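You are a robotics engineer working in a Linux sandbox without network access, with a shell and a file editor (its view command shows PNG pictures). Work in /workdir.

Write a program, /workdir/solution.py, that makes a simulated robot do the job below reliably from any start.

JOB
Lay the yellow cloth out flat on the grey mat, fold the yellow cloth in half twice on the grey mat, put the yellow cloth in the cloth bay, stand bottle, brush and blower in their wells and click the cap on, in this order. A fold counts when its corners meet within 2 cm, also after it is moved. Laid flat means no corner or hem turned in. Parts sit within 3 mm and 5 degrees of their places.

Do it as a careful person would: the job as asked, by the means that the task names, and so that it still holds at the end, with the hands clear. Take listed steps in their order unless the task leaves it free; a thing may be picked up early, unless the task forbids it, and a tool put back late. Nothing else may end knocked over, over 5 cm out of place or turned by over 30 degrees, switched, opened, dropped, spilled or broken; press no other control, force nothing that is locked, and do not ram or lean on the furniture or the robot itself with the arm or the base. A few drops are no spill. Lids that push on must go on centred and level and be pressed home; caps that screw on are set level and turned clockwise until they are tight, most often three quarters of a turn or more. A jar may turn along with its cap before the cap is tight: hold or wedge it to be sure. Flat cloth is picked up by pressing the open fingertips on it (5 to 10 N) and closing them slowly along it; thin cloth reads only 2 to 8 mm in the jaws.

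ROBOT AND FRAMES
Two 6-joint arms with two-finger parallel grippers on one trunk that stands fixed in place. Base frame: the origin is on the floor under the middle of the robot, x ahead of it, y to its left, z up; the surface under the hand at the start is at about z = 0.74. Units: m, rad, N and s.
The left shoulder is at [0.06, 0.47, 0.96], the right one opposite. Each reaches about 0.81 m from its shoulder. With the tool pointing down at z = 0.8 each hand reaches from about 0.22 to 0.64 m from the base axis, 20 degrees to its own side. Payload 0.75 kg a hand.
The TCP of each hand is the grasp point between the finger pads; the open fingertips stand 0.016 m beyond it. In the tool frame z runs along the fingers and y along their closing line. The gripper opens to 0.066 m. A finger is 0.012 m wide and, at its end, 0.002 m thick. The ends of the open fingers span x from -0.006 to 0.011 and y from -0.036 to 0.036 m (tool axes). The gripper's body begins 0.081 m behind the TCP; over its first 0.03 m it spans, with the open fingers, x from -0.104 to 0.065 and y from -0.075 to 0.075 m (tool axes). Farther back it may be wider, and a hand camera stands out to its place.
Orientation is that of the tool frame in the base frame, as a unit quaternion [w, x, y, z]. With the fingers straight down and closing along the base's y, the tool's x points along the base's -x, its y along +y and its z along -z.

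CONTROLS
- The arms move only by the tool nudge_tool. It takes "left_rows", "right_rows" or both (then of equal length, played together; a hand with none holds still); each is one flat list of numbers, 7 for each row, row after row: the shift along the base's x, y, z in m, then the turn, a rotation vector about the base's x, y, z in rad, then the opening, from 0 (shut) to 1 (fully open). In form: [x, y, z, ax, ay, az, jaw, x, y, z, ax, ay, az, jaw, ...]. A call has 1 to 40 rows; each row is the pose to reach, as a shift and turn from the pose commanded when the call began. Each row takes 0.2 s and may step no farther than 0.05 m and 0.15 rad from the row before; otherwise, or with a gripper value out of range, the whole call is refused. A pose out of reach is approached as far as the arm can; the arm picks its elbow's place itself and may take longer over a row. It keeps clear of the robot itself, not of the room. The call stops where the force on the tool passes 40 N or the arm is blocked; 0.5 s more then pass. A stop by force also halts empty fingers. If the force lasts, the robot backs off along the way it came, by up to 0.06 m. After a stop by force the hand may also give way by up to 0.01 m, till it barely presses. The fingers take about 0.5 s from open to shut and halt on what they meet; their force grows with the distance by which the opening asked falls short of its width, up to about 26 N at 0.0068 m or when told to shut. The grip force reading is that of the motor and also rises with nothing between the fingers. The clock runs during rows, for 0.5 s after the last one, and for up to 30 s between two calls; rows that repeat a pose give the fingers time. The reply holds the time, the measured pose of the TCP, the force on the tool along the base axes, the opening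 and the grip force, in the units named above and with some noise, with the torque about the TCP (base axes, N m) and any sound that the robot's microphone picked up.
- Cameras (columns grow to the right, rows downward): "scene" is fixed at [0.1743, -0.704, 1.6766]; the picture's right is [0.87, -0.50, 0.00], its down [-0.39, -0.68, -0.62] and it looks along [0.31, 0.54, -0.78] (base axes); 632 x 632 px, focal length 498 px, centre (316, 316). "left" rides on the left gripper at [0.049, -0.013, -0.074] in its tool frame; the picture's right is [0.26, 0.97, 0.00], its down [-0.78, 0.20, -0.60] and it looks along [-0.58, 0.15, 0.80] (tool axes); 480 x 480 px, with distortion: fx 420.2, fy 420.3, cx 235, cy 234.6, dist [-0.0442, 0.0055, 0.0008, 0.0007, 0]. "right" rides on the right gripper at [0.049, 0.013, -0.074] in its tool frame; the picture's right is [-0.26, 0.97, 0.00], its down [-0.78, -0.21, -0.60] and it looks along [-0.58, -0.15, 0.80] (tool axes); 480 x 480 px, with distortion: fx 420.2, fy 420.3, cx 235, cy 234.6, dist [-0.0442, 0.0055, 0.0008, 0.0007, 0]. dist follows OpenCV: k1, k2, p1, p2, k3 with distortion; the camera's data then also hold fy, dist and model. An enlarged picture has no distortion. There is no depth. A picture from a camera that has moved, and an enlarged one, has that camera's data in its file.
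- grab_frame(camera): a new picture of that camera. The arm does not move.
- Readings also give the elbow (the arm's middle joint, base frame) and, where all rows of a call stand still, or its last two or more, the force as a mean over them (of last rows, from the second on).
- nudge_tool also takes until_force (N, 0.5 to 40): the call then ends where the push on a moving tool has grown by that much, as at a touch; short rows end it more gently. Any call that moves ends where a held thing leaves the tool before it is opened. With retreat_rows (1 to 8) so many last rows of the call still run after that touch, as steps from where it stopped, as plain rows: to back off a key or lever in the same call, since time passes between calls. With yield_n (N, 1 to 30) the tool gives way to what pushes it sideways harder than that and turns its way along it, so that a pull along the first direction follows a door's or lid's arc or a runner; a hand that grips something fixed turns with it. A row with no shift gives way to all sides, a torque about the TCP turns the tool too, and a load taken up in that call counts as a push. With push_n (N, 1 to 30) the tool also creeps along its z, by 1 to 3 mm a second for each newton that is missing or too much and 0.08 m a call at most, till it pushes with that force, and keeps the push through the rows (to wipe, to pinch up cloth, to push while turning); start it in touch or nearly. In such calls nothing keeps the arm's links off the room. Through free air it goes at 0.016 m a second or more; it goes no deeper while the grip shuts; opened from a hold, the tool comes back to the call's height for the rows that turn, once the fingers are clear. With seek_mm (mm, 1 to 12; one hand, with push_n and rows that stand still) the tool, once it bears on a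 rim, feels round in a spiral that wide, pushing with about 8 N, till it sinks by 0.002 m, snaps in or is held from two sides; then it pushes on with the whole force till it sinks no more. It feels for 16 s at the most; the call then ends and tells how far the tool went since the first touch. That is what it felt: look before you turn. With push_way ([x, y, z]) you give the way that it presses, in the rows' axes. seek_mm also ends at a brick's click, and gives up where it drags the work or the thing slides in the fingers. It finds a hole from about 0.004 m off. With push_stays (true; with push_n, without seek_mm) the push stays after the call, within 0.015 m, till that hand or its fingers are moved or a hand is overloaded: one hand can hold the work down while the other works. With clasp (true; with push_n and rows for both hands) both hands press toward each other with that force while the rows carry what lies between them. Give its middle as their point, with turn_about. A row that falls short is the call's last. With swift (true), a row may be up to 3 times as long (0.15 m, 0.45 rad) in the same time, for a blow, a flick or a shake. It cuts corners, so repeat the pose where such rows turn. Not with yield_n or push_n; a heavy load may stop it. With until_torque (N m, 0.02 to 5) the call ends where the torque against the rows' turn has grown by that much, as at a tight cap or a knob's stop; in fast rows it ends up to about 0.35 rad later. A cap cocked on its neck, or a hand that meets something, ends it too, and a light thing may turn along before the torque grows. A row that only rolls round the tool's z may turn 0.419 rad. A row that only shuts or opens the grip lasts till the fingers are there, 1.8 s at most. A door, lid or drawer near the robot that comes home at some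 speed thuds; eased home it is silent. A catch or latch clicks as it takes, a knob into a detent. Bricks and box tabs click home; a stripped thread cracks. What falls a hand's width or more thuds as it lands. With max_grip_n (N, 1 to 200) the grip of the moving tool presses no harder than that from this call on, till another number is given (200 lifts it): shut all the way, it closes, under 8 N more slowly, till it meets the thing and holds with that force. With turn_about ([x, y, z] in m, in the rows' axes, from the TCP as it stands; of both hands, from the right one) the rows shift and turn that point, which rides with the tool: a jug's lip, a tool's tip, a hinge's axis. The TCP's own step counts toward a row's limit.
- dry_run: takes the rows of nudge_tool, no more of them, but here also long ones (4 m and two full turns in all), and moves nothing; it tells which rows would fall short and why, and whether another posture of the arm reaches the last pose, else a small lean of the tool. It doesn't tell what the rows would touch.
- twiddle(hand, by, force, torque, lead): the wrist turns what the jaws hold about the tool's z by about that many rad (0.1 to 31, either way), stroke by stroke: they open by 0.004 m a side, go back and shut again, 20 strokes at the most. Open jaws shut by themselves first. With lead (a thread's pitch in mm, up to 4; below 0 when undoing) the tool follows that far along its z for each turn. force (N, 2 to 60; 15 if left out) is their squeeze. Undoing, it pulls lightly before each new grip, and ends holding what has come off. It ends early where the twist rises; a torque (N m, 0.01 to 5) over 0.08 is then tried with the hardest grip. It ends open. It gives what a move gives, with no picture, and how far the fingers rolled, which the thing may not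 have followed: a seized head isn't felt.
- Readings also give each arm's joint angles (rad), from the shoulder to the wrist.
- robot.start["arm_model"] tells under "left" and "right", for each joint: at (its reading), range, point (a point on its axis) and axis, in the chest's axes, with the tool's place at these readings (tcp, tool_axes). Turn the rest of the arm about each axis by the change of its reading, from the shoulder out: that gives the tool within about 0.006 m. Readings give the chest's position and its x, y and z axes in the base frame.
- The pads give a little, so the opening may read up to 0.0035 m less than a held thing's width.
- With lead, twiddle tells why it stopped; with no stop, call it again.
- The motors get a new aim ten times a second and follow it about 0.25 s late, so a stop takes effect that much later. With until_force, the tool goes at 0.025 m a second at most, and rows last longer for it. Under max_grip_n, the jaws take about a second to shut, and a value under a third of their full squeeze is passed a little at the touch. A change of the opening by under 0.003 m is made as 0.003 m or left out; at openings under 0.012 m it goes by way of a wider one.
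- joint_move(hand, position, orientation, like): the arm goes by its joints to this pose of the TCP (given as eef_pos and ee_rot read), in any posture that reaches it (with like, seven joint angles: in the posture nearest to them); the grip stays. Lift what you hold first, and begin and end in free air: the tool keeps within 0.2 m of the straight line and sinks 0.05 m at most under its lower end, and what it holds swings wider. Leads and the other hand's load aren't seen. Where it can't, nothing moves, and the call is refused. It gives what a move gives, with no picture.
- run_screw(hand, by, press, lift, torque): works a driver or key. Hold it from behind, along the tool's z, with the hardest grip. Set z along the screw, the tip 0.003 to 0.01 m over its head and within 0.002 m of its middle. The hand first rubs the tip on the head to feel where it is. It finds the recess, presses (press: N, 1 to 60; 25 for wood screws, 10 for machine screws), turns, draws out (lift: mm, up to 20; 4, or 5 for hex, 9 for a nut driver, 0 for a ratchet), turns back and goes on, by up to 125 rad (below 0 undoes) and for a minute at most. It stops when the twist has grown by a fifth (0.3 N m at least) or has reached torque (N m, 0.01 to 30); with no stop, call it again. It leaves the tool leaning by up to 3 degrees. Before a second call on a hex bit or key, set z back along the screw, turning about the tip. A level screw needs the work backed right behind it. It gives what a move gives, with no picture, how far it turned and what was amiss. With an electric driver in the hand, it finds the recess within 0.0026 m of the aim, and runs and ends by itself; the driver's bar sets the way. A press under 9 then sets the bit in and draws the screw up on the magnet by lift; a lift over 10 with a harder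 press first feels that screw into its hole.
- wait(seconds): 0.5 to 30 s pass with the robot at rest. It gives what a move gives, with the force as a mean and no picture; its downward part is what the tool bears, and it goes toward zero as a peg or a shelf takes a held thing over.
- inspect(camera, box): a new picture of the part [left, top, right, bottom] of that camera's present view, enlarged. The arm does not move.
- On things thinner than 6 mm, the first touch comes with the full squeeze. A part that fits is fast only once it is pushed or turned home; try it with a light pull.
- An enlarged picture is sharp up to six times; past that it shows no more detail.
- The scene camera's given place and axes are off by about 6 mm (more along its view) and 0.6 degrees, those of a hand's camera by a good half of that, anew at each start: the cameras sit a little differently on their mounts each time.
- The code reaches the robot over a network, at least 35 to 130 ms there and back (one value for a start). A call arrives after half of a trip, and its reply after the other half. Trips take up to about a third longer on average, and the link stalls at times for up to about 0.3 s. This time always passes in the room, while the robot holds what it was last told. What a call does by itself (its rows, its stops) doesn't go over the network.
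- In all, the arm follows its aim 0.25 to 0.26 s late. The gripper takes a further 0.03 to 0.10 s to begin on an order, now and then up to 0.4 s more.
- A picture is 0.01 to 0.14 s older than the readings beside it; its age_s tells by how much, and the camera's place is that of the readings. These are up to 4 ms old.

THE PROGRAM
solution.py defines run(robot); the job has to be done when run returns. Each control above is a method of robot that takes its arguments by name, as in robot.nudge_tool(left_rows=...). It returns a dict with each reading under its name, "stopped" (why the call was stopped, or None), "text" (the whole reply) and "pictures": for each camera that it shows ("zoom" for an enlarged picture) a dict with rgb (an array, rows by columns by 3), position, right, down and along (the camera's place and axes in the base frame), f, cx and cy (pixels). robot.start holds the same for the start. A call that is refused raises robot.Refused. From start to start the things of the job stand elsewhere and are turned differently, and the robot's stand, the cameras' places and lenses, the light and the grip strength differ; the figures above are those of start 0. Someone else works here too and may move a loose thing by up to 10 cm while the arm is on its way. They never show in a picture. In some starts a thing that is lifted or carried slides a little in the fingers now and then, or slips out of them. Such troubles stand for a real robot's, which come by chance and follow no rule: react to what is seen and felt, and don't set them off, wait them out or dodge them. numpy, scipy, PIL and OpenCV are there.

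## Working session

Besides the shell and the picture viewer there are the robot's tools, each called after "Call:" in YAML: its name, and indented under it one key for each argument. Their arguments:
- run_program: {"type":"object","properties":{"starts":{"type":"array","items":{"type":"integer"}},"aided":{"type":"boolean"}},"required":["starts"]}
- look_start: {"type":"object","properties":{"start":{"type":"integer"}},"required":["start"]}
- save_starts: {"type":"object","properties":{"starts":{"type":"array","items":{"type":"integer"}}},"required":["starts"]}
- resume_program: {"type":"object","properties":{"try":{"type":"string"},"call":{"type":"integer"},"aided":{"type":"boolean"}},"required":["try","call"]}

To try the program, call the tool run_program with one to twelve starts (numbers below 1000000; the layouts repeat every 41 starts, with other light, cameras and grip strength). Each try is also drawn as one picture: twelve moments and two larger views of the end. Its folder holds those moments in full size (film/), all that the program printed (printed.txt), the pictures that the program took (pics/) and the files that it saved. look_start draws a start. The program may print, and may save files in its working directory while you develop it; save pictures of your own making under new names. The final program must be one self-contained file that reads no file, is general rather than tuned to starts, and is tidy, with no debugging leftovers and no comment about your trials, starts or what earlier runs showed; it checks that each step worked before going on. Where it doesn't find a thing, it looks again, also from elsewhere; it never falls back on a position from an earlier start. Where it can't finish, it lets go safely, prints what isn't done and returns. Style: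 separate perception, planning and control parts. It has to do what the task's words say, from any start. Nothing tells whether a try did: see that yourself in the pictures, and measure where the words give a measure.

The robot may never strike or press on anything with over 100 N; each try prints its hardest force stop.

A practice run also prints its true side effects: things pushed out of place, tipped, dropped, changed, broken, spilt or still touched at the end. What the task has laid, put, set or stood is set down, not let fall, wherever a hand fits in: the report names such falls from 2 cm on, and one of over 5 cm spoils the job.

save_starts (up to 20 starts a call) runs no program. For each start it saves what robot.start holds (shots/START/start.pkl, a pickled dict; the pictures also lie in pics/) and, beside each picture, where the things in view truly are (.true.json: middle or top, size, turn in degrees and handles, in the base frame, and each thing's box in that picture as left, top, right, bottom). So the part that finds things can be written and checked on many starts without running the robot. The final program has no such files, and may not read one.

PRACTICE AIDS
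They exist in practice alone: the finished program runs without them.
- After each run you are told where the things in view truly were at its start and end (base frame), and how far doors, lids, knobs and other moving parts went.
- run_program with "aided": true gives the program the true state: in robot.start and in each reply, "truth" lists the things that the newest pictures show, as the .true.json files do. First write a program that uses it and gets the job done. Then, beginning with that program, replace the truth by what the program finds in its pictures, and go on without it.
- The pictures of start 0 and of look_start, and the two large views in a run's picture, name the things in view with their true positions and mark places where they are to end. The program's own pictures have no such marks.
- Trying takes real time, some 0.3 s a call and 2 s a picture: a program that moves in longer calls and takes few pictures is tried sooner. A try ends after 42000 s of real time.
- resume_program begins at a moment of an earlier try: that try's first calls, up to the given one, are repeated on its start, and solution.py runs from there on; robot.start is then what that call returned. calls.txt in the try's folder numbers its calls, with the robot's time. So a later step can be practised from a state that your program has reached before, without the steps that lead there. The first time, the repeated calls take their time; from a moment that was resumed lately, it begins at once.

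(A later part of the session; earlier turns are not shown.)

```bash
cd /workdir; sed -n 245,292p src/n_cloth.py; cat src/d_cloth.py
```

```text
    def spread_once(self, outline, square):
        """Take two corners, let the cloth hang from them, and lay it down again, with each face up in turn.

        What is turned under comes on top when the cloth is turned over, and there it unrolls as it trails."""
        if square is not None:
            candidates = side_candidates(outline, square, self.worn, self.turned)
        elif outline.area > 0.42 * CLOTH_SIDE ** 2 and Sheet(outline).sides.min() < 0.18 and Sheet(outline).ragged < 0.02:
            candidates = []  # it lies doubled, and would stay so between two hands
        else:
            candidates = apex_candidates(outline, self.worn) if self.opposite else edge_candidates(outline, self.worn, self.turned)
        tips, self.opposite = choose_pair(self.room, candidates), False
        if tips is None:
            self.turned = False
            outline = self.take_from_heap(outline)
        else:
            self.pinch_tips(tips, edge_turn(tips))
        left, right = (self.rig.tip(hand) for hand in HANDS)
        out = AHEAD * (1 if np.cross(left - right, outline.centre - right)[2] > 0 else -1)
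        middle = cloth_place(self.room, -1)
        span = 0.305 - sum(0.014 if tip.square else 0.022 for tip in (tips or {}).values())
        if square is None or tips is None or self.span() < span - 0.02:
            span = self.stretch(np.array([middle[0], -0.02, 0]), out) - 0.008
            if span > 0.33:
                self.carry([self.corner_holds(np.array([middle[0], -0.02, 0]) + 0.04 * out, out, span, 0.012)])
                self.worn, self.opposite = [self.rig.tip(hand) - 0.015 * SIDE[hand] * LEFTWARD for hand in HANDS], True
                self.turned = False
                self.release(0.6)
                return
        self.turned = not self.turned
        way = -out if self.turned else out
        self.v = dict(flip=self.turned, away=way[0] > 0, span=span, **{hand[0]: tips is not None and tips[hand].square for hand in HANDS})
        for end, travel in lay_places(self.room, way):
            ends = self.corner_holds(end, out, span - 0.006, 0.016 if self.turned else 0.006)
            if can_hold(self.room, ends):
                break
        self.lay(ends, way, 0.275 if self.turned else 0.285, travel, 0.3 * (way[0] < 0), 1.25, 0.15)
        self.worn = [end.tip + 0.01 * unit(way - SIDE[hand] * LEFTWARD) for hand, end in ends.items()]
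        self.release(0.5)
        self.middle = at_height(end - 0.14 * way, TABLE)

    def stroke(self, strokes):
        """Press the shut fingertips down and slide them along."""
        rig = self.rig
        firsts, shut = {hand: first for hand, (first, _) in strokes.items()}, {hand: 0.0 for hand in strokes}
        self.approach(firsts, shut)
        self.touch(firsts, shut, 5.0)
        for _ in range(3):
            rig.glide({hand: [last.at(at_height(last.tip, rig.tip(hand)[2])).pose] for hand, (_, last) in strokes.items()},
# ======================================================================================================
# Perception: the leaflet and the cloth
# ======================================================================================================
def ground_grid(corner, shape, cell, z):
    return at_height(np.asarray(corner) + cell * np.stack(np.indices(shape), -1), z)


def top_view(view, ground, arms):
    """The colours that a picture has at these points, and where it shows them unhidden by the robot."""
    pixels = view.project(ground)
    clear = view.shows(ground, 2) & (sample(robot_mask(view, arms).astype(np.float32), pixels) < 0.01)
    return sample(view.colours(), pixels), clear


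def find_leaflet(views, calibration):
    """The frame at the middle of the leaflet's foot, with x into the leaflet; None if it is not seen."""
    cell, corner, shape = 0.005, np.array([-0.05, -0.6]), (120, 240)
    ground = calibration.mat(ground_grid(corner, shape, cell, TABLE))
    white, seen = np.zeros(shape, np.float32), np.zeros(shape, np.float32)
    for view in views:
        colours, clear = top_view(view, ground, calibration.arm)
        table = table_colour(colours[clear])
        if table is not None:
            red, blue, light = (colours - table).transpose(2, 0, 1)
            white += clear & (red > 0.1) & (blue < -0.1) & (blue > -0.6) & (light > 0.05)
            seen += clear
    white /= np.maximum(seen, 1)
    local = ground_grid(-cell * np.array([20, 52]), (41, 105), cell, 0.0)
    best = (0.25, None)
    for yaw in np.radians(np.arange(-24, 25, 1.0)):
        x, y = (local @ rot_z(yaw))[..., :2].transpose(2, 0, 1)
        pattern = np.where((x > -0.02) & (x < 0.015) & (np.abs(y) < LEAFLET_HALF + 0.03), -1.0, 0.0)
        pattern[(x > 0) & (x < 0.015) & (np.abs(y) < LEAFLET_HALF)] = 1
        scores = cv2.matchTemplate(white, pattern.astype(np.float32), cv2.TM_CCORR) / (pattern > 0).sum()
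        if scores.max() > best[0]:
            index = np.array(np.unravel_index(scores.argmax(), scores.shape))
            best = (scores.max(), calibration.mat @ Pose(at_height(corner + cell * (index + [20, 52]), 0.0), rot_z(yaw)))
    return best[1]


class Tip:
    """A point where the cloth's outline turns sharply; `angles` are taken over 12, 30 and 70 mm of the outline."""

    def __init__(self, index, point, out, angles):
        self.index, self.point, self.out, self.angles = index, point, out, angles
        near, middle, far = np.degrees(angles)
        self.square = near < 125 and abs(middle - 90) < 22 and far > 65
        sharp = np.clip((150 - near) / 45, 0.1, 1)
        self.score = sharp * np.clip((135 - middle) / 35, 0.05, 1) * np.clip((150 - far) / 50, 0.2, 1)
        self.depth = np.interp(middle, [50, 80], [0.014, 0.018])  # how far in it is pinched, and with what opening
        self.opening = np.clip(2 * self.depth * np.tan(min(angles[1], 2.0) / 2) + 0.016, 0.028, 0.046)


class Outline:
    """The cloth's outline on a level plane: what is yellow in every picture that shows it."""
    CELL, CORNER, SHAPE = 0.002, np.array([0.17, -0.75]), (360, 720)

    def __init__(self, views, calibration, z=TABLE + 0.002, detail=None):
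        """With `detail`, only the surroundings of that point are traced, on a finer grid."""
        if detail is not None:
            self.CELL, self.CORNER, self.SHAPE = 0.0005, detail[:2] - 0.04, (160, 160)
        ground = ground_grid(self.CORNER, self.SHAPE, self.CELL, z)
        on_table = calibration.mat.inv()(ground)[..., 0] > -MAT_HALF - 0.022
        seen, cloth, vivid = np.zeros(self.SHAPE, bool), on_table, np.zeros(self.SHAPE, bool)
        for view in views:
            colours, clear = top_view(view, ground, calibration.arm)
            red, blue = colours[..., 0], colours[..., 1]
            yellow = (blue < -0.36) & (red > -0.08) & (red < 0.45)
            seen, cloth, vivid = seen | clear, cloth & (yellow | ~clear), vivid | (clear & yellow & (blue < -0.7))
        labels, count = ndimage.label(ndimage.binary_closing(cloth & seen))
        sizes = ndimage.sum(vivid, labels, np.arange(1, count + 1))
        self.found = count > 0 and sizes.max() > 25
        if not self.found:
            return
        self.mask = ndimage.binary_fill_holes(labels == sizes.argmax() + 1)
        self.area = self.mask.sum() * self.CELL ** 2
        self.centre = ground[self.mask].mean(0)
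        contours = cv2.findContours(self.mask.astype(np.uint8), cv2.RETR_EXTERNAL, cv2.CHAIN_APPROX_NONE)[0]
        cells = max(contours, key=len)[:, 0, ::-1]
        rim = ndimage.gaussian_filter1d(cells.astype(float), 0.8, axis=0, mode="wrap")
        lengths = np.r_[0, np.cumsum(norm(np.diff(np.vstack([rim, rim[:1]]), axis=0)))]
        rim = resample(np.vstack([rim, rim[:1]]), np.interp(np.arange(0, lengths[-1], 1.0), lengths, np.arange(len(lengths))))
        self.known = ~ndimage.binary_dilation(~seen, iterations=3)[tuple(np.round(rim).astype(int).T)]
        self.points = at_height(self.CORNER + self.CELL * rim, TABLE)
        self.angles = [self.inner_angles(reach) for reach in (0.012, 0.03, 0.07)]
        self.tips = self.find_tips()

    def inner_angles(self, reach):
        steps = int(round(reach / self.CELL))
        back, on = (unit(np.roll(self.points, s, 0) - self.points) for s in (steps, -steps))
        return np.arctan2(np.cross(on, back)[:, 2], (on * back).sum(1)) % (2 * np.pi), back, on

    def tip_at(self, index):
        _, back, on = self.angles[1]
        return Tip(index, self.points[index], -unit(back[index] + on[index]), [angles[0][index] for angles in self.angles])

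    def find_tips(self):
        near, middle, _ = (angles[0] for angles in self.angles)
        turn = near + 0.5 * middle
        clear = ndimage.minimum_filter1d(self.known, 7, mode="wrap")
        peaks = (turn == ndimage.minimum_filter1d(turn, 17, mode="wrap")) & (near < 2.55) & (middle < 2.6) & clear
        return [self.tip_at(index) for index in np.flatnonzero(peaks)]

    def tip_near(self, point):
        """The best tip near a point, or else the nearest place on the outline."""
        near = [tip for tip in self.tips if norm(tip.point - at_height(point, TABLE)) < 0.04]
        return max(near, key=lambda tip: tip.score) if near else self.tip_at(norm(self.points - point).argmin())

    def gaps(self):
        """The middle of each stretch of the outline that no picture showed, the longest first."""
        labels, count = ndimage.label(~self.known)
        stretches = sorted((self.points[labels == k + 1] for k in range(count)), key=len, reverse=True)
        return [stretch.mean(0) for stretch in stretches if len(stretch) > 4]

    def offset(self, point, outward, reach=0.02):
        """How far outside of a point the outline runs, over `reach` to each side of it; None if it is not seen there."""
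        offsets = (self.points[self.known] - point if self.found else np.zeros((0, 3))) @ np.column_stack([outward, np.cross(UP, outward)])
        near = (np.abs(offsets) < [0.028, reach]).all(1)
        return np.median(offsets[near, 0]) if near.sum() > 0.5 * reach / self.CELL else None

    def corner(self, guess, a, b):
        """Where the edges that face the directions a and b meet, near a guess; None if they are not seen there."""
        offsets = [self.offset(guess - 0.03 * other, outward) for outward, other in ((a, b), (b, a))]
        return None if None in offsets else guess + offsets[0] * a + offsets[1] * b

    def bluntness(self, corner):
        """The sharpest angle near a corner; None if it is not all seen. A turned-in corner leaves two blunt ones."""
        near = norm(self.points - corner) < 0.024 if self.found else np.zeros(0, bool)
        return self.inner_angles(0.005)[0][near].min() if near.sum() > 20 and self.known[near].all() else None

    def overlap(self, earlier):
        """The share of what is seen of this outline that runs along an earlier one."""
        if not self.found:
            return 0.0
        return np.mean(norm(self.points[self.known, None] - earlier.points).min(1) < 0.008) if self.known.any() else 1.0

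    def between(self, a, b):
        """The outline from tip a to tip b, counter-clockwise."""
        return np.roll(self.points, -a.index, 0)[:(b.index - a.index) % len(self.points) + 1]


class Sheet:
    """Four straight edges fitted to an outline. Corners: near right, far right, far left, near left."""

    def __init__(self, outline):
        points = outline.points[outline.known]
        box = at_height(cv2.boxPoints(cv2.minAreaRect(points[:, :2].astype(np.float32))), TABLE)
        corners = box[np.argsort([bearing(corner - box.mean(0)) for corner in box])]
        for _ in range(3):
            starts, ways = corners, unit(np.roll(corners, -1, 0) - corners)
            offsets = np.einsum("nkj,kj->nk", points[:, None] - starts, np.cross(ways, UP))
            owner, lines = np.abs(offsets).argmin(1), []
            for k in range(4):
                side = points[owner == k] if (owner == k).sum() > 5 else np.roll(corners, -k, 0)[:2]
                vx, vy, x, y = cv2.fitLine((side[:, :2] * 1000).astype(np.float32), cv2.DIST_HUBER, 1.5, 0.01, 0.001)[:, 0]
                lines.append(np.cross([x / 1000, y / 1000, 1], [vx, vy, 0]))
            meetings = np.cross(np.roll(lines, 1, 0), lines)
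            if np.abs(meetings[:, 2]).min() > 0.5:
                corners = at_height(meetings[:, :2] / meetings[:, 2:], TABLE)
        self.corners, self.centre = corners, corners.mean(0)
        self.sides = norm(np.roll(corners, -1, 0) - corners)  # right, far, left, near
        self.across = unit(corners[2] + corners[3] - corners[0] - corners[1])
        self.ahead = np.cross(self.across, UP)
        self.ragged = np.abs(offsets).min(1).max()  # the outline's largest departure from the edges
        self.blunt = np.array([norm(points - corner).min() for corner in corners])  # what each corner lacks

    def excess(self, deep, wide):
        """How far the outline is from that of evenly folded cloth of this size."""
        return max(np.abs(self.sides - [deep, wide, deep, wide]).max(), 1.4 * self.ragged)


class Square:
    """What the whole cloth would cover, laid along as much of the outline as it can be; it may be a little skew.

    Corners: near right, far right, far left, near left. The rim has 16 places from each corner on."""

    def __init__(self, outline, trusted=np.zeros(3)):
        """The edge that faces the direction `trusted` is preferred."""
        points, middles = outline.points[outline.known] - outline.centre, np.arange(-0.08, 0.08, 0.001)

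        def two_edges(angle):
            along = points @ heading(angle) - middles[:, None]
            beyond = np.abs(along) - CLOTH_SIDE / 2 + 0.002
            scores = (np.exp(-(beyond / 0.005) ** 2) * (1 + 0.3 * np.sign(along) * (heading(angle) @ trusted))
                      - np.clip(beyond / 0.008 - 1, 0, 1)).sum(1)
            return scores.max(), angle, middles[scores.argmax()]
        yaw = max(np.radians(np.arange(-45, 45, 1.5)), key=lambda angle: two_edges(angle)[0] + two_edges(angle + np.pi / 2)[0])
        scores, angles, offsets = np.transpose([max(two_edges(yaw + quarter + more) for more in np.radians(np.arange(-5, 5.1, 0.25)))
                                                for quarter in (0, np.pi / 2)])
        self.support = scores.sum() * outline.CELL / (4 * CLOTH_SIDE)  # the share of its rim that the outline follows
        signs = np.array([[-1, -1], [1, -1], [1, 1], [-1, 1]])
        self.corners = outline.centre + at_height((offsets + CLOTH_SIDE / 2 * signs) @ np.linalg.inv([heading(a)[:2] for a in angles]).T, 0)
        self.corners[:, 2] = TABLE
        self.pose = Pose(self.corners.mean(0), rot_z(angles.mean() - np.pi / 4))
        self.skew = angles[1] - angles[0] - np.pi / 2  # above zero, the near right and far left corners are too far apart
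        self.rim = np.linspace(self.corners, np.roll(self.corners, -1, 0), 16, endpoint=False).transpose(1, 0, 2).reshape(-1, 3)
        self.lack = norm(self.rim[:, None] - outline.points).min(1)  # how far each place on the rim is from the cloth

    def faults(self, allowed):
        """The corners, and the worst place of each edge between them, where cloth is lacking."""
        edges = [first + 3 + self.lack[first + 3:first + 14].argmax() for first in (0, 16, 32, 48)]
        return ([place for place in (0, 16, 32, 48) if self.lack[place] > allowed + 0.001]
                + [place for place in edges if self.lack[place] > allowed and 3 < place % 16 < 13])

    def outward(self, place):
        corner = 16 * (place // 16)
        return unit((self.rim[place] if place == corner else self.rim[corner + 8]) - self.pose.p)
```

```bash
cd /workdir; cat src/l_plan_cloth.py
```

```text
# ======================================================================================================
# Planning: holding and laying the cloth
# ======================================================================================================
LEANS = np.array([LEVEL] + [size * heading(k * np.pi / 6) for size in np.arange(0.08, 1.15, 0.08) for k in range(12)])


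class Hold:
    """Where the fingertips are, the bearing that the hand faces, and the level vector that its fingers lean to."""

    def __init__(self, tip, facing, lean=LEVEL):
        self.tip, self.facing, self.lean = np.asarray(tip, float), facing, lean
        turn = rot_exp(np.cross(lean, UP)) @ tool_turn(facing)
        self.pose = Pose(self.tip - turn @ TIP, turn)

    @staticmethod
    def of(hand, pose):
        level = at_height(pose.r[:, 2], 0)
        lean = unit(level) * np.arctan2(norm(level), -pose.r[2, 2])
        home = bearing(pose.p - SHOULDER[hand])
        facing = bearing(-rot_exp(np.cross(UP, lean)) @ pose.r[:, 0])
        return Hold(pose(TIP), home + wrap(facing - home), lean)

    def at(self, tip, lean=None):
        return Hold(tip, self.facing, self.lean if lean is None else lean)

    def towards(self, other, t):
        return Hold(*(a + t * (b - a) for a, b in zip((self.tip, self.facing, self.lean), (other.tip, other.facing, other.lean))))


def plan_pinch(room, hand, point, facing, slop=0.0, turn=0.0, joints=None, both_ways=True):
    """A hold with both fingertips level at the point, and its cost; None if there is none.

    The hand faces `facing` or its opposite within `slop`, and must be able to turn by `turn` afterwards."""
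    home, options = bearing(point - SHOULDER[hand]), []
    for flip in (0, np.pi) if both_ways else (0,):
        for off in 0.15 * np.arange(-int(slop / 0.15), int(slop / 0.15) + 1):
            roll = wrap(facing + flip + off - home)
            twist = 0.12 * (abs(roll) + abs(roll + turn)) + 2 * max(0, abs(roll) - 2.2, abs(roll + turn) - 2.2)
            options += [(2 * abs(off) + abs(tilt) + twist, home + roll, tilt) for tilt in np.arange(-0.6, 0.85, 0.1)]
    for cost, facing, tilt in sorted(options):
        hold = Hold(point, facing, tilt * heading(facing))
        if all(room.admits(hand, pose, 0.045, 0.008, joints) is not None for pose in (hold.pose, hover_over(hold))):
            return hold, cost
    return None


def hover_over(hold):
    return hold.pose.shifted(-0.05 * hold.pose.r[:, 2])


def plan_tip_pinch(room, hand, tip, turn=0.0, joints=None):
    """Pinch a tip from its two sides: a ridge that runs out to a corner does not curl it."""
    return plan_pinch(room, hand, tip.point - tip.depth * tip.out, bearing(tip.out), 0.95, turn, joints)


def plan_fold_pinches(room, points, turn, flips=(0, np.pi)):
    """Holds at two points that close across the line between them, leaned apart as far as the arms need."""
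    inward = {hand: SIDE[hand] * unit(points["left"] - points["right"]) for hand in HANDS}
    options = {hand: [] for hand in HANDS}
    for hand, point in points.items():
        home = bearing(point - SHOULDER[hand])
        for roll in (wrap(bearing(inward[hand]) + flip - home) for flip in flips):
            twist = 0.12 * (abs(roll) + abs(roll + turn)) + 2 * max(0, abs(roll) - 2.4, abs(roll + turn) - 2.2)
            for lean in np.arange(-0.2, 0.95, 0.1):
                hold = Hold(point, home + roll, lean * inward[hand])
                ends = [room.admits(hand, pose, 0.04, 0.008) for pose in (hold.pose, hover_over(hold))]
                if all(q is not None for q in ends):
                    options[hand].append((twist + (2 if hand == "left" else 1) * (abs(lean) + lean ** 2), hold, ends[0]))
    for left, right in sorted(product(*options.values()), key=lambda pair: pair[0][0] + pair[1][0]):
        if room.arms_apart({"left": left[2], "right": right[2]}) >= ARM_GAP + 0.015:
            return {"left": left[1], "right": right[1]}
    raise Failed("the cloth is out of reach")


def plan_side_pin(room, joints, tip):
    """Poses that take the right hand, turned little, on to the cloth beside the left one; or None."""
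    arm = room.calibration.arm["right"]
    hold = Hold.of("right", arm.tool(joints["right"]))
    for turn, lean in product((0.0, -0.3, 0.3, -0.6, 0.6), (0.6, 0.7, 0.8)):
        pin = Hold(tip, hold.facing + turn, lean * unit(hold.lean)).pose
        poses = [pin.shifted(0.025 * UP), pin]
        path = straight_path(arm, joints["right"], poses)
        if path is not None and all(room.clearance("right", q, 0.0) > 0 and room.arms_apart({**joints, "right": q}) > 0.008 for q in path[::2]):
            return poses
    return None


def clear_hold(room, hand, hold, last=LEVEL, joints=None):
    """The hold, leaned no more than reach and clearance need; with the added lean and the joint readings."""
    for extra in LEANS[np.argsort(norm(LEANS) + 0.5 * norm(LEANS - last))]:
        leaned = hold.at(hold.tip, hold.lean + extra)
        q = room.admits(hand, leaned.pose, 0.022, 0.008, joints)
        if q is not None:
            return leaned, extra, q
    raise Failed(f"the {hand} hand cannot hold the cloth there")


def blend(first, last, t):
    """Holds on the way between two stages; two hands swing round their middle."""
    holds = {hand: first[hand].towards(hold, t) for hand, hold in last.items()}
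    if len(holds) == 1:
        return holds
    a, b, now = (at_height(stage["left"].tip - stage["right"].tip, 0) for stage in (first, last, holds))
    line = heading(bearing(a) + t * wrap(bearing(b) - bearing(a))) * ((1 - t) * norm(a) + t * norm(b))
    return {hand: hold.at(hold.tip - SIDE[hand] * (line - now) / 2) for hand, hold in holds.items()}


def plan_carry(room, joints, stages):
    """Poses that take the hands from their joint readings through stages of holds."""
    last = {hand: Hold.of(hand, room.calibration.arm[hand].tool(joints[hand])) for hand in stages[0]}
    poses, extras = {hand: [] for hand in last}, {hand: LEVEL for hand in last}
    for stage in stages:
        steps = 1 + int(max(max(norm(hold.tip - last[hand].tip) / 0.04, abs(hold.facing - last[hand].facing) / 0.25)
                            for hand, hold in stage.items()))
        for t in np.arange(1, steps + 1) / steps:
            holds = blend(last, stage, t)
            middle = np.mean([hold.tip for hold in holds.values()], 0)
            for apart in np.arange(0, 0.9, 0.12):
                found = {hand: clear_hold(room, hand, hold.at(hold.tip, hold.lean + apart * unit(at_height(middle - hold.tip, 0))),
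                                          extras[hand], joints if len(holds) == 1 else None) for hand, hold in holds.items()}
                if len(holds) == 1 or room.arms_apart({hand: found[hand][2] for hand in HANDS}) >= ARM_GAP:
                    break
            for hand, (hold, extras[hand], _) in found.items():
                poses[hand].append(hold.pose)
        last = stage
    return poses


def lay_stages(ends, way, length, travel, trail, fullness=1.6):
    """Stages that lay cloth, hanging `length` below the fingertips, along `way` and keep it taut meanwhile.

    Towards the end the fingers lean back at the cloth by `trail`."""
    angles = np.linspace(0, np.pi / 2, 9)
    curve = [(0.0, 1 + 0.03 / length)] + [(0.06 + 0.94 * np.sin(a) ** (2 / fullness), abs(np.cos(a)) ** (2 / fullness)) for a in angles]
    return [{hand: end.at(end.tip - travel * (1 - along) * way + high * length * UP, end.lean - trail * max(0, 1 - high) * way)
             for hand, end in ends.items()} for along, high in curve]


def can_hold(room, holds):
    try:
        return all(clear_hold(room, hand, hold) for hand, hold in holds.items())
    except Failed:
        return False


def edge_turn(tips):
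    """The turn that brings the edge between the hands' tips across the robot."""
    return wrap(np.pi / 2 - bearing(tips["left"].point - tips["right"].point))


def freshness(tip, worn, turned=False):
    """Corners that were just held are pleated, or folded if the cloth was turned over, and better left to hang."""
    return 1.0 if all(norm(tip.point - point) > 0.06 for point in worn) else 0.3 if turned else 0.75 if tip.square else 0.45


def edge_candidates(outline, worn, turned):
    """Pairs of tips, each with how likely they end one edge of the cloth and are good to hold."""
    pairs = []
    for a, b in permutations(outline.tips, 2):
        edge, span = outline.between(a, b), norm(b.point - a.point)
        if (0.23 if outline.area < 0.45 * CLOTH_SIDE ** 2 else 0.17) < span < 0.345 and len(edge) * outline.CELL < 1.5 * span:
            bulge = np.abs((edge - a.point) @ np.cross(unit(b.point - a.point), UP)).max()
            ends = np.prod([tip.score * (1 + 0.3 * tip.square) * freshness(tip, worn, turned) for tip in (a, b)])
            pairs.append((ends * np.clip((span - 0.05) / 0.24, 0, 1) * np.exp(-(bulge / 0.055) ** 2), a, b))
    return [pair for pair in pairs if pair[0] > 0.07]


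def second_corner(room, outline, held, joints, hung):
    """The tip for the left hand, while the right holds cloth that trails from it; or None.

    The end of a hem is preferred. Once the cloth has hung, its farthest point is a corner for certain."""
    held, options = at_height(held, TABLE), []
    farthest = outline.tip_near(outline.points[norm(outline.points - held).argmax()])
    for tip in outline.tips + [farthest]:
        apart = norm(tip.point - held)
        plan = apart > 0.13 and plan_tip_pinch(room, "left", tip, 0.0, joints)
        if plan:
            worth = np.sqrt(tip.score) * np.exp(-(max(0, apart - 0.27) / 0.06) ** 2) * np.interp((tip.point - held)[0], [0.04, 0.12], [1, 0.35])
            options.append(((max(worth, 0.55) if hung and tip is farthest else worth) * np.exp(-0.3 * plan[1]), tip))
    return max((option for option in options if option[0] > 0.03), key=lambda option: option[0], default=(0, None))[1]


def apex_candidates(outline, ends):
    """With two opposite corners lying at `ends`: each of them with the point that lies farthest off their line."""
    offsets = (outline.points - ends[0]) @ np.cross(unit(ends[1] - ends[0]), UP)
    ends = [outline.tip_near(end) for end in ends]
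    apexes = [outline.tip_near(outline.points[k]) for k in (offsets.argmin(), offsets.argmax()) if abs(offsets[k]) > 0.06]
    return [(abs(offsets[apex.index]) * (0.5 + apex.score) * (0.5 + end.score), apex, end)
            for apex in apexes for end in ends if 0.15 < norm(apex.point - end.point) < 0.345]


def choose_pair(room, candidates):
    """The best of the pairs of tips that the hands can take, by hand; or None."""
    best = (0.0, None)
    for quality, a, b in sorted(candidates, key=lambda pair: -pair[0]):
        for tips in ({"left": a, "right": b}, {"left": b, "right": a}):
            turn = edge_turn(tips)
            if abs(turn) < 2.0 and quality > best[0]:
                plans = [plan_tip_pinch(room, hand, tip, turn) for hand, tip in tips.items()]
                if None not in plans and room.arms_apart({hand: room.calibration.arm[hand].joints(plan[0].pose)
                                                          for hand, plan in zip(tips, plans)}) > ARM_GAP:
                    value = quality * np.exp(-0.12 * (abs(turn) + plans[0][1] + plans[1][1]))
                    best = max(best, (value, tips), key=lambda option: option[0])
    return best[1]


def side_candidates(outline, square, worn, turned):
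    """The ends of each side of a cloth that lies about square, with how good they are to hold."""
    tips = [outline.tip_near(outline.points[norm(outline.points - corner).argmin()]) for corner in square.corners]
    worth = [np.exp(-norm(tip.point - corner) / 0.035) * freshness(tip, worn, turned) for tip, corner in zip(tips, square.corners)]
    return [(worth[k - 1] * worth[k], tips[k - 1], tips[k]) for k in range(4)]


def plan_stroke(room, hand, start, end, leaning=LEVEL):
    """Holds for the shut fingertips at both ends of a stroke, leaned about as asked; or None."""
    home = bearing(start - SHOULDER[hand])
    facing = home + wrap(bearing(end - start) + np.pi / 2 - home, np.pi)
    for lean in leaning + LEANS[norm(LEANS + leaning) < 0.9]:
        first, last = Hold(start, facing, lean), Hold(end, facing, lean)
        if all(room.admits(hand, pose, 0.0, 0.005) is not None for hold in (last, first) for pose in (hold.pose, hover_over(hold))):
            return first, last
    return None


def plan_pin(room, hand, points, leaning):
    """A hold for the shut fingertips to keep the cloth down with, at the first of the points in reach; or None."""
    strokes = (plan_stroke(room, hand, point, point + 1e-4 * LEFTWARD, leaning) for point in points)
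    return next((stroke[0] for stroke in strokes if stroke), None)


def stroke_start(outline, square, corner):
    """Where a fingertip has a firm hold on the cloth beside a corner."""
    return outline.points[norm(outline.points - square.corners[corner]).argmin()] - 0.028 * square.outward(16 * corner)


def plan_drag(room, outline, square, middle):
    """Strokes beside the two leading corners that draw the cloth ahead or back, until it lies squared up at `middle`."""
    mat, way, strokes = room.calibration.mat, np.sign((middle - square.pose.p)[0]), {}
    for hand, corner in zip(HANDS, (2, 1) if way > 0 else (3, 0)):
        start = stroke_start(outline, square, corner)
        end = middle + mat.r @ ([way * CLOTH_SIDE / 2, -SIDE[hand] * (CLOTH_SIDE / 2 + 0.001), 0] + square.pose.r.T @ (start - square.corners[corner]))
        options = (plan_stroke(room, hand, start - inset * AHEAD, end - inset * AHEAD) for inset in way * np.arange(0, 0.06, 0.006))
        strokes[hand] = next((stroke for stroke in options if stroke), None)
    if None in strokes.values():
        raise Failed("the cloth's corners are out of reach")
    return strokes


def plan_unskew(room, outline, square, skew):
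    """Strokes that draw two opposite corners apart, so far as to take this much skew out of the cloth."""
    length, strokes = CLOTH_SIDE * abs(skew) / np.sqrt(8), {}
    for hand, corner in zip(HANDS, (3, 1) if skew > 0 else (2, 0)):
        start, out = stroke_start(outline, square, corner), square.outward(16 * corner)
        options = (plan_stroke(room, hand, start - inset * AHEAD, start + length * out - inset * AHEAD) for inset in np.arange(0, 0.08, 0.008))
        strokes[hand] = next((stroke for stroke in options if stroke), None)
    if None in strokes.values():
        raise Failed("the cloth's corners are out of reach")
    return strokes


class Clamp:
    """A hand that comes from the side, for a grip on the cloth's two faces.

    The fingers lean by `lean` to the bearing `azimuth`; with `roll` at a quarter turn, one is over the other."""

    def __init__(self, tip, azimuth, lean, roll):
        self.tip, self.azimuth, self.lean, self.roll = tip, azimuth, lean, roll
        self.pose = Hold(tip, azimuth + roll, lean * heading(azimuth)).pose

    @staticmethod
    def of(hand, pose):
        hold = Hold.of(hand, pose)
        return Clamp(hold.tip, bearing(hold.lean), norm(hold.lean), wrap(hold.facing - bearing(hold.lean)))


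class Scoop:
    """The way of a clamp's lower fingertip in under an edge, near the end of a strip that runs along `way`."""

    def __init__(self, edge, inward, way, opening, depth, lean=0.8, slant=0.15):
        self.edge, self.inward, self.way, self.opening, self.depth = edge, inward, way, opening, depth
        self.lean, self.slant, self.along = lean, slant, np.cos(slant) * inward - np.sin(slant) * way

    def pose(self, depth, height):
        """With the lower fingertip so far inside the edge, and so high over the table."""
        upper = np.cos(self.lean) * self.along + np.sin(self.lean) * UP
        tip = at_height(self.edge + depth * self.inward, TABLE + height) + (self.opening / 2 + 0.002) * upper
        return Clamp(tip, bearing(self.along), self.lean, np.sign(np.cross(self.inward, self.way)[2]) * np.pi / 2).pose

    @property
    def hover(self):
        return self.pose(-0.025, 0.035)


def plan_scoop(room, hand, *place):
    """The scoop with the first lean and slant that the arm can make."""
    for slant, lean in product((0.15, 0.0, 0.3, -0.15, -0.3), (0.8, 0.7)):
        scoop = Scoop(*place, lean, slant)
        if all(room.admits(hand, pose, scoop.opening, 0.0) is not None
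               for pose in (scoop.pose(-0.016, 0.003), scoop.pose(scoop.depth, 0.003), scoop.hover)):
            return scoop
    raise Failed("the cloth's edge is out of reach")


def plan_lean_over(room, hand, tip, scoop):
    """The pose of a clamp like that of a scoop, with its fingertips at a point; leaned as far as the arm can."""
    for lean, slant in product((0.8, 0.7, 0.6), (0.0, 0.15, -0.15, 0.3, -0.3)):
        pose = Clamp(tip, bearing(np.cos(slant) * scoop.inward - np.sin(slant) * scoop.way), lean,
                     np.sign(np.cross(scoop.inward, scoop.way)[2]) * np.pi / 2).pose
        if room.admits(hand, pose, 0.004, 0.0) is not None:
            return pose
    raise Failed("the cloth's edge is out of reach")


def flip_poses(first, last, count=16):
    """Poses on a high arc from one clamp to another, rolling over on the way."""
    poses = []
    for t in np.arange(1, count + 1) / count:
        cosine, sine = np.cos(np.pi * t), abs(np.sin(np.pi * t))
        along, high = 0.5 - 0.5 * np.sign(cosine) * abs(cosine) ** 1.54, sine ** 1.54
        rolled = 0.5 + 0.5 * np.sign(2 * t - 1) * abs(2 * t - 1) ** 1.3
        poses.append(Clamp(first.tip + along * (last.tip - first.tip) + (0.5 * high * norm(last.tip - first.tip) + 0.006 * sine) * UP,
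                           first.azimuth + along * wrap(last.azimuth - first.azimuth),
                           first.lean + t * (last.lean - first.lean) + 0.3 * high, first.roll + rolled * (last.roll - first.roll)).pose)
    return poses


def plan_flip(room, hand, q, tip, scoop):
    """Poses that take a clamp from the joint readings q to `tip` and turn it over, as fully as the arm can; or None."""
    arm = room.calibration.arm[hand]
    first = Clamp.of(hand, arm.tool(q))
    options = product(np.arange(-0.1, 0.75, 0.1), (0.75, 0.85, 0.95, 1.05), np.arange(0, 0.75, 0.1))
    for slant, lean, short in sorted(options, key=lambda how: abs(how[0] - scoop.slant) + 0.5 * abs(how[1] - 0.85) + 0.8 * how[2]):
        last = Clamp(tip, bearing(np.cos(slant) * scoop.inward + np.sin(slant) * scoop.way), lean,
                     first.roll + np.sign(first.roll) * (np.pi - short))
        end = arm.joints(last.pose)
        if end is None or abs(end[5]) > 2.85 or arm.joints(last.pose.shifted(0.015 * unit(at_height(tip - SHOULDER[hand], 0)))) is None:
            continue
        if room.clearance(hand, end, 0.02) > 0.003:
            poses = flip_poses(first, last)
            path = straight_path(arm, q, poses)
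            if path is not None and min(room.clearance(hand, step, 0.003) for step in path[::2]) > 0:
                return poses
    return None


def plan_edge_pinch(room, hand, edge, inward, opening):
    """A hold with one fingertip on the table before a thick edge, and the other on top of the cloth."""
    home = bearing(edge - SHOULDER[hand])
    facing = home + wrap(bearing(inward) + np.pi / 2 - home, np.pi)
    for tilt in sorted(np.arange(-0.5, 0.7, 0.1), key=abs):
        hold = Hold(edge + (opening / 2 - 0.008) * inward + 0.003 * UP, facing, (0.02 + 0.006 / opening) * inward + tilt * heading(facing))
        if all(room.admits(hand, pose, opening, 0.005) is not None for pose in (hold.pose.shifted(0.03 * inward), hover_over(hold), hold.pose)):
            return hold
    raise Failed("the cloth's edge is out of reach")


def room_ahead(room, ys, gap):
    """How far ahead cloth may come at these places across the robot, with a gap to the leaflet."""
    normal, foot = room.leaflet.r[:, 0], room.leaflet.p
    return min(foot[0] - (gap + (y - foot[1]) * normal[1]) / normal[0] for y in ys)


def cloth_place(room, way):
    """The farthest (way 1) or nearest (-1) place for the flat cloth's middle: on the mat, and where both hands reach."""
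    mat = room.calibration.mat
    y = mat.p[1] + np.clip(0.3 * (-0.055 - mat.p[1]), -0.022, 0.022)
    reached = SHOULDER["left"][0] + np.sqrt(0.69 ** 2 - (SHOULDER["left"][1] - y - CLOTH_SIDE / 2 + 0.02) ** 2) + 0.03
    far = min(mat.p[0] + 0.03, max(mat.p[0] - 0.022, reached - CLOTH_SIDE / 2),
              room_ahead(room, y + CLOTH_SIDE / 2 * np.array([1, -1]), 0.018) - CLOTH_SIDE / 2)
    return np.array([max(far, mat.p[0] - 0.029) if way > 0 else mat.p[0] - 0.034, y, TABLE])


def lay_places(room, way):
    """Where the middle between the hands may end a lay along `way`, with the length of their way there; the best first."""
    mat = room.calibration.mat
    if way[0] < 0:
        y, x = cloth_place(room, -1)[1], max(mat.p[0] - 0.185, 0.258)
        return [(np.array([x, y, 0]), min(0.34, room_ahead(room, (y - 0.15, y + 0.15), 0.01) - x))]
    y = np.clip(-0.04, mat.p[1] - 0.03, mat.p[1] + 0.045)
    return [(np.array([x, y, 0]), x - 0.262) for x in min(0.605, room_ahead(room, (y - 0.15, y + 0.15), 0.04)) - np.arange(0, 0.08, 0.015)]


def draw_goal(room, square, way, length):
    """Where to draw the cloth to; for a draw of this length back towards the robot it may leave the mat."""
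    goal = cloth_place(room, way)
    if way < 0:
        goal[0] = max(min(goal[0], square.pose.p[0] - length), goal[0] - 0.028, 0.392)
    return goal


def strip_place(room):
    """Where the middle of the first fold is to lie, for the strip to be on the mat and both its ends in reach."""
    mat = room.calibration.mat
    y = min(-0.125, mat.p[1] + 0.048)
    x = min(0.44, room_ahead(room, (y, y + CLOTH_SIDE / 2), 0.035) - CLOTH_SIDE / 2)
    return np.array([max(x, mat.p[0] - 0.04, 0.405), y, TABLE])
```

```bash
cd /workdir; cat src/m_control.py src/p_survey.py
```

```text
# ======================================================================================================
# Control: moving the arms and taking pictures
# ======================================================================================================
class Rig:
    """The robot. It follows paths of joint readings, with each joint's aim led by its sag and friction."""
    ROW_TIME, ROW_SHIFT, ROW_TURN, CALL_ROWS = 0.2, 0.048, 0.145, 40

    def __init__(self, robot):
        self.robot = robot
        self.calibration = self.room = None
        self.slack = {hand: np.zeros(6) for hand in HANDS}  # where each aim lies within its joint's friction, -1 to 1
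        self.load = {hand: None for hand in HANDS}
        self.sounds = []
        self.read(robot.start)
        self.jaw = {hand: float(np.clip(self.opening[hand] / JAW_SPAN, 0, 1)) for hand in HANDS}

    def read(self, reply):
        self.reply, self.clock = reply, reply["clock"]
        self.listen(reply)
        self.joints = {hand: np.array(reply[hand + "_joint angles"])[[0, 1, 3, 4, 5, 6]]
                       * [SIDE[hand], 1, 1, SIDE[hand], 1, SIDE[hand]] for hand in HANDS}
        self.opening = {hand: reply[hand + "_opening"] for hand in HANDS}
        self.force = {hand: np.array(reply.get(hand + "_mean force", reply[hand + "_wrist_force"])) for hand in HANDS}

    def listen(self, reply):
        if reply.get("heard"):
            self.sounds.append(str(reply["heard"]))

    def arm(self, hand):
        return self.calibration.arm[hand] if self.calibration else ArmModel(hand, np.zeros(18))

    def tool(self, hand):
        return self.arm(hand).tool(self.joints[hand])

    def tip(self, hand):
        return self.tool(hand)(TIP)

    def view(self, camera, picture):
        view = View(camera, picture, self.joints, self.opening)
        if self.calibration:
            view.pose = self.calibration.camera_pose(view)
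        return view

    def look(self, camera, box=None):
        if box is None:
            reply = self.robot.grab_frame(camera=camera)
        else:
            reply = self.robot.inspect(camera=camera, box=[int(round(edge)) for edge in box])
        self.listen(reply)
        return self.view(camera, next(iter(reply["pictures"].values())))

    def magnify(self, view, point):
        """An enlarged picture of a point that the camera's last picture shows."""
        middle = np.clip(view.project(point), 40, view.size - 41)
        return self.look(view.camera, [*(middle - 40), *(middle + 40)])

    def wait(self, seconds):
        self.read(self.robot.wait(seconds=seconds))

    def aim(self, hand, q):
        sag, friction = servo_lead(hand, q)
        return q + sag + 0.9 * friction * self.slack[hand]

    def timed(self, paths, speed):
        """The paths at one point a row, eased in and out."""
        costs = []
        for hand, path in paths.items():
            poses = [forward(hand, q) for q in path]
            gaps = np.array([a.gap(b) for a, b in zip(poses, poses[1:])])
            costs += [gaps[:, 0] / speed, gaps[:, 1] / min(0.65, 8 * speed), np.abs(np.diff(path, axis=0)).max(1) / 0.9]
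        clock = np.r_[0, np.cumsum(np.max(costs, 0) / self.ROW_TIME + 1e-6)]
        ramp = 2.5 if speed > 0.06 else 1.0
        for count in range(1, 2000):
            pace = np.minimum(1, np.minimum(np.arange(count) + 1, count - np.arange(count)) / ramp)
            if pace.sum() >= clock[-1]:
                break
        places = np.interp(np.cumsum(pace) / pace.sum() * clock[-1], clock, np.arange(len(clock)))
        return {hand: resample(path, places) for hand, path in paths.items()}

    def play(self, tracks, jaws=None, **options):
        """Send the hands through joint readings, one a row. `jaws`: an opening for each row, by hand."""
        count = len(next(iter(tracks.values())))
        aims = {}
        for hand, track in tracks.items():
            last = self.joints[hand]
            aims[hand] = [np.r_[self.aim(hand, last), self.jaw[hand]]]
            for q, jaw in zip(track, (jaws or {}).get(hand, [self.jaw[hand]] * count)):
                self.slack[hand] = np.clip(self.slack[hand] + (q - last) / 0.0012, -1, 1)
                aims[hand].append(np.r_[self.aim(hand, q), jaw])
                last = q
        places = [0.0]
        for k in range(count):
            gaps = np.array([forward(hand, rows[k]).gap(forward(hand, rows[k + 1])) for hand, rows in aims.items()])
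            pieces = int((gaps / [self.ROW_SHIFT, self.ROW_TURN]).max()) + 1
            places += list(k + np.arange(1, pieces + 1) / pieces)
        aims = {hand: resample(rows, places) for hand, rows in aims.items()}
        for first in range(0, len(places) - 1, self.CALL_ROWS):
            rows = {}
            for hand, part in aims.items():
                origin = forward(hand, part[first])
                rows[hand] = [(pose.p - origin.p, rot_log(pose.r @ origin.r.T), row[6])
                              for row in part[first + 1:first + 1 + self.CALL_ROWS] for pose in [forward(hand, row)]]
            if self.send(rows, **options):
                break
        return self.reply["stopped"]

    def send(self, rows, **options):
        """One call with rows of (shift, turn, opening) by hand. Gives why it was stopped, or None."""
        flat = {hand + "_rows": [float(v) for shift, turn, jaw in part for v in (*shift, *turn, np.clip(jaw, 0, 1))]
                for hand, part in rows.items()}
        self.read(self.robot.nudge_tool(**flat, **options))
        for hand, part in rows.items():
            self.jaw[hand] = float(part[-1][2])
        return self.reply["stopped"]

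    def follow(self, paths, speed=0.2, hold=0, jaws=None, **options):
        """Follow paths together; `jaws` are openings taken up on the way."""
        tracks = {hand: np.vstack([track] + [track[-1]] * hold) for hand, track in self.timed(stretch_paths(paths), speed).items()}
        rows = {hand: [jaw] * len(tracks[hand]) for hand, jaw in (jaws or {}).items()}
        return self.play(tracks, rows, **options)

    def glide(self, poses, speed=0.15, **options):
        """Move along straight lines. `poses`: for each hand a list of the same length."""
        last, counts = {hand: self.tool(hand) for hand in poses}, []
        for stage in zip(*poses.values()):
            counts.append(max(steps_between(last[hand], pose) for hand, pose in zip(poses, stage)))
            last = dict(zip(poses, stage))
        paths = {hand: straight_path(self.arm(hand), self.joints[hand], way, counts) for hand, way in poses.items()}
        if any(path is None for path in paths.values()):
            raise Failed("a pose is out of reach")
        return self.follow(paths, speed, **options)

    def shift(self, shifts, speed, jaws=None):
        """Shift each hand by the first of its shifts that it can reach; failing that, as far as the arm gets."""
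        poses = {hand: next(([pose] for by in options for pose in [self.tool(hand).shifted(by)]
                             if straight_path(self.arm(hand), self.joints[hand], [pose]) is not None), None)
                 for hand, options in shifts.items()}
        try:
            if None not in poses.values():
                return self.glide(poses, speed, jaws=jaws)
        except Failed:
            pass
        return self.send({hand: [(t * options[0], LEVEL, (jaws or self.jaw)[hand]) for t in np.linspace(0.2, 1, 5)]
                          for hand, options in shifts.items()})

    def withdraw(self, hands, by=0.055):
        """Draw the hands back along their fingers, and towards their shoulders if reach demands it."""
        self.shift({hand: [by * (share * unit(at_height(SHOULDER[hand] - tool.p, 0)) - tool.r[:, 2]) for share in np.arange(0, 1.6, 0.2)]
                    for hand in hands for tool in [self.tool(hand)]}, 0.08)

    def route(self, goals):
        """Stages of paths to the goals: both hands at once if they pass each other, else one after the other."""
        choices = [tee(free_paths(self.room, hand, self.joints[hand], goal, self.opening[hand], self.load[hand]), 1)[0]
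                   for hand, goal in goals.items()]
        least = min(0.02, self.room.arms_apart(self.joints) - 0.003, self.room.arms_apart({**self.joints, **goals}) - 0.003)
        for count in (1, None):
            for paths in product(*(islice(copy(choice), count) for choice in choices)):
                paths = dict(zip(goals, paths))
                for groups in ([list(goals)], [[hand] for hand in goals], [[hand] for hand in reversed(goals)]):
                    joints, stages, gap = dict(self.joints), [], np.inf
                    for group in groups:
                        stages.append(stretch_paths({hand: paths[hand] for hand in group}))
                        for step in zip(*stages[-1].values()):
                            joints.update(zip(group, step))
                            gap = min(gap, self.room.arms_apart(joints))
                    if gap >= least:
                        return stages
        return None

    def travel(self, goals, speed=0.22, jaws=None, **options):
        """Go to joint readings by a free way, if need be by way of the resting poses."""
        if not goals:
            return
        stages = self.route(goals)
        for hand in goals:
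            detour = None if stages else self.route({hand: resting_joints(self.room, hand)})
            if detour:
                self.follow(detour[0], speed)
                stages = self.route(goals)
        if not stages:
            raise Failed("the arms have no free way")
        for stage in stages:
            if self.follow(stage, speed, jaws={hand: jaw for hand, jaw in (jaws or {}).items() if hand in stage}, **options):
                raise Failed("an arm was stopped on its way: " + self.reply["stopped"])

    def settle(self, poses, within=0.001, tries=4):
        """Correct the hands' poses in free air until they are there."""
        for _ in range(tries):
            goals = {hand: self.arm(hand).joints(pose, self.joints[hand]) for hand, pose in poses.items()
                     if np.dot(self.tool(hand).gap(pose), [1, 0.06]) > within}
            goals = {hand: np.array([q, q]) for hand, q in goals.items() if q is not None}
            if not goals:
                break
            self.play(goals)

    def grip(self, jaws, rows=1, **options):
        """Bring the jaws to these openings, evenly over so many rows, with the arms still."""
        return self.send({hand: [(np.zeros(3), np.zeros(3), value) for value in np.linspace(self.jaw[hand], jaw, rows + 1)[1:]]
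                          for hand, jaw in jaws.items()}, **options)

    def sight(self, targets, distance, **how):
        """Pictures of a target from each named hand."""
        goals = {}
        for hand, target in targets.items():
            others = {**self.joints, **goals} if goals or len(targets) == 1 else None
            goal = plan_view(self.room, hand, target, distance, others, load=self.load[hand], **how)
            if goal is not None:
                goals[hand] = goal
        return self.look_from(goals)

    def look_from(self, goals):
        """Take the hands to these joint readings, and a picture from each."""
        self.travel(goals, hold=1, jaws={hand: 1.0 for hand in goals if self.load[hand] is None})
        return [self.learn(hand) for hand in goals]

    def learn(self, hand):
        """A picture from a hand. As long as the case is untouched, it also improves the calibration."""
        view = self.look(hand)
        if self.room.pushed_case is None:
            self.calibration.add(view)
        return view

    def rest(self, *hands):
        self.travel({hand: resting_joints(self.room, hand) for hand in hands})
# ======================================================================================================
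# Control: the first look round
# ======================================================================================================
# Looks as (x, y of the target, distance, swing, tilt, roll): the right hand's in the case's frame, the left's in the mat's.
SURVEY = [{"right": (-0.13, 0.0, 0.42, 0.0, -0.35, 0.0), "left": (0.0, 0.12, 0.42, 0.0, -0.3, 0.0)},
          {"right": (-0.12, -0.13, 0.38, -0.8, -0.15, 0.0)},
          {"right": (-0.12, 0.13, 0.38, 0.7, -0.15, 0.0), "left": (0.0, 0.1, 0.33, 0.5, 0.2, -0.5)},
          {"right": (0.05, 0.0, 0.3, -0.7, 0.0, -0.3), "left": (-0.05, 0.1, 0.3, -0.5, 0.1, 0.6)},
          {"right": (0.0, 0.3, 0.3, 0.3, 0.2, -0.6), "left": (0.0, 0.2, 0.4, -0.2, -0.2, -0.3)}]


def survey(rig):
    """Find the mat, the case and the leaflet, and calibrate both arms. Gives the pictures taken."""
    views = [rig.view(camera, picture) for camera, picture in rig.robot.start["pictures"].items()]
    arms = {hand: rig.arm(hand) for hand in HANDS}
    places = find_fixtures(views, arms)
    for facing in (0.0, 0.6, -0.6):
        if places is None:
            rig.follow({hand: joint_path(rig.joints[hand], arms[hand].joints(Pose([0.36, -0.3 * SIDE[hand], 1.1], tool_turn(facing))))
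                        for hand in HANDS}, hold=1)
            views += [rig.look(camera) for camera in ("scene",) + HANDS]
            places = find_fixtures(views, arms)
    if places is None:
        raise Failed("the mat and the case are not to be seen")
    calibration = rig.calibration = Calibration(*places)
    room = rig.room = Room(calibration)
    for view in sorted(views, key=lambda view: view.camera != "scene"):
        if view.camera in HANDS:
            calibration.add_fingers(view)
        calibration.add(view)
    frames = {"right": "case", "left": "mat"}
    for looks in SURVEY:
        goals = {}
        for hand, (x, y, distance, *how) in looks.items():
            target = calibration.fixtures[frames[hand]]([x, y, TABLE])
            goal = plan_view(room, hand, target, distance, {**rig.joints, **goals} if goals else None, *how)
            goals.update({} if goal is None else {hand: goal})
        views += rig.look_from(goals)
    leaflet = find_leaflet(views, calibration)
    if leaflet is not None:
        room.leaflet, room.leaflet_half = leaflet, LEAFLET_HALF + 0.02
    for x, roll in ((0.33, 0.0), (0.5, 2.7)):  # the postures of the second fold
        holds = {hand: Hold([x, -0.07 - 0.13 * SIDE[hand], 0.93], -SIDE[hand] * roll, 0.75 * SIDE[hand] * LEFTWARD) for hand in HANDS}
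        goals = {hand: room.admits(hand, hold.pose, JAW_SPAN, 0.03) for hand, hold in holds.items()}
        views += rig.look_from({hand: goal for hand, goal in goals.items() if goal is not None})
    for view in views:
        view.pose = calibration.camera_pose(view)
    calibration.grey = mat_grey(views, calibration)
    return views
```

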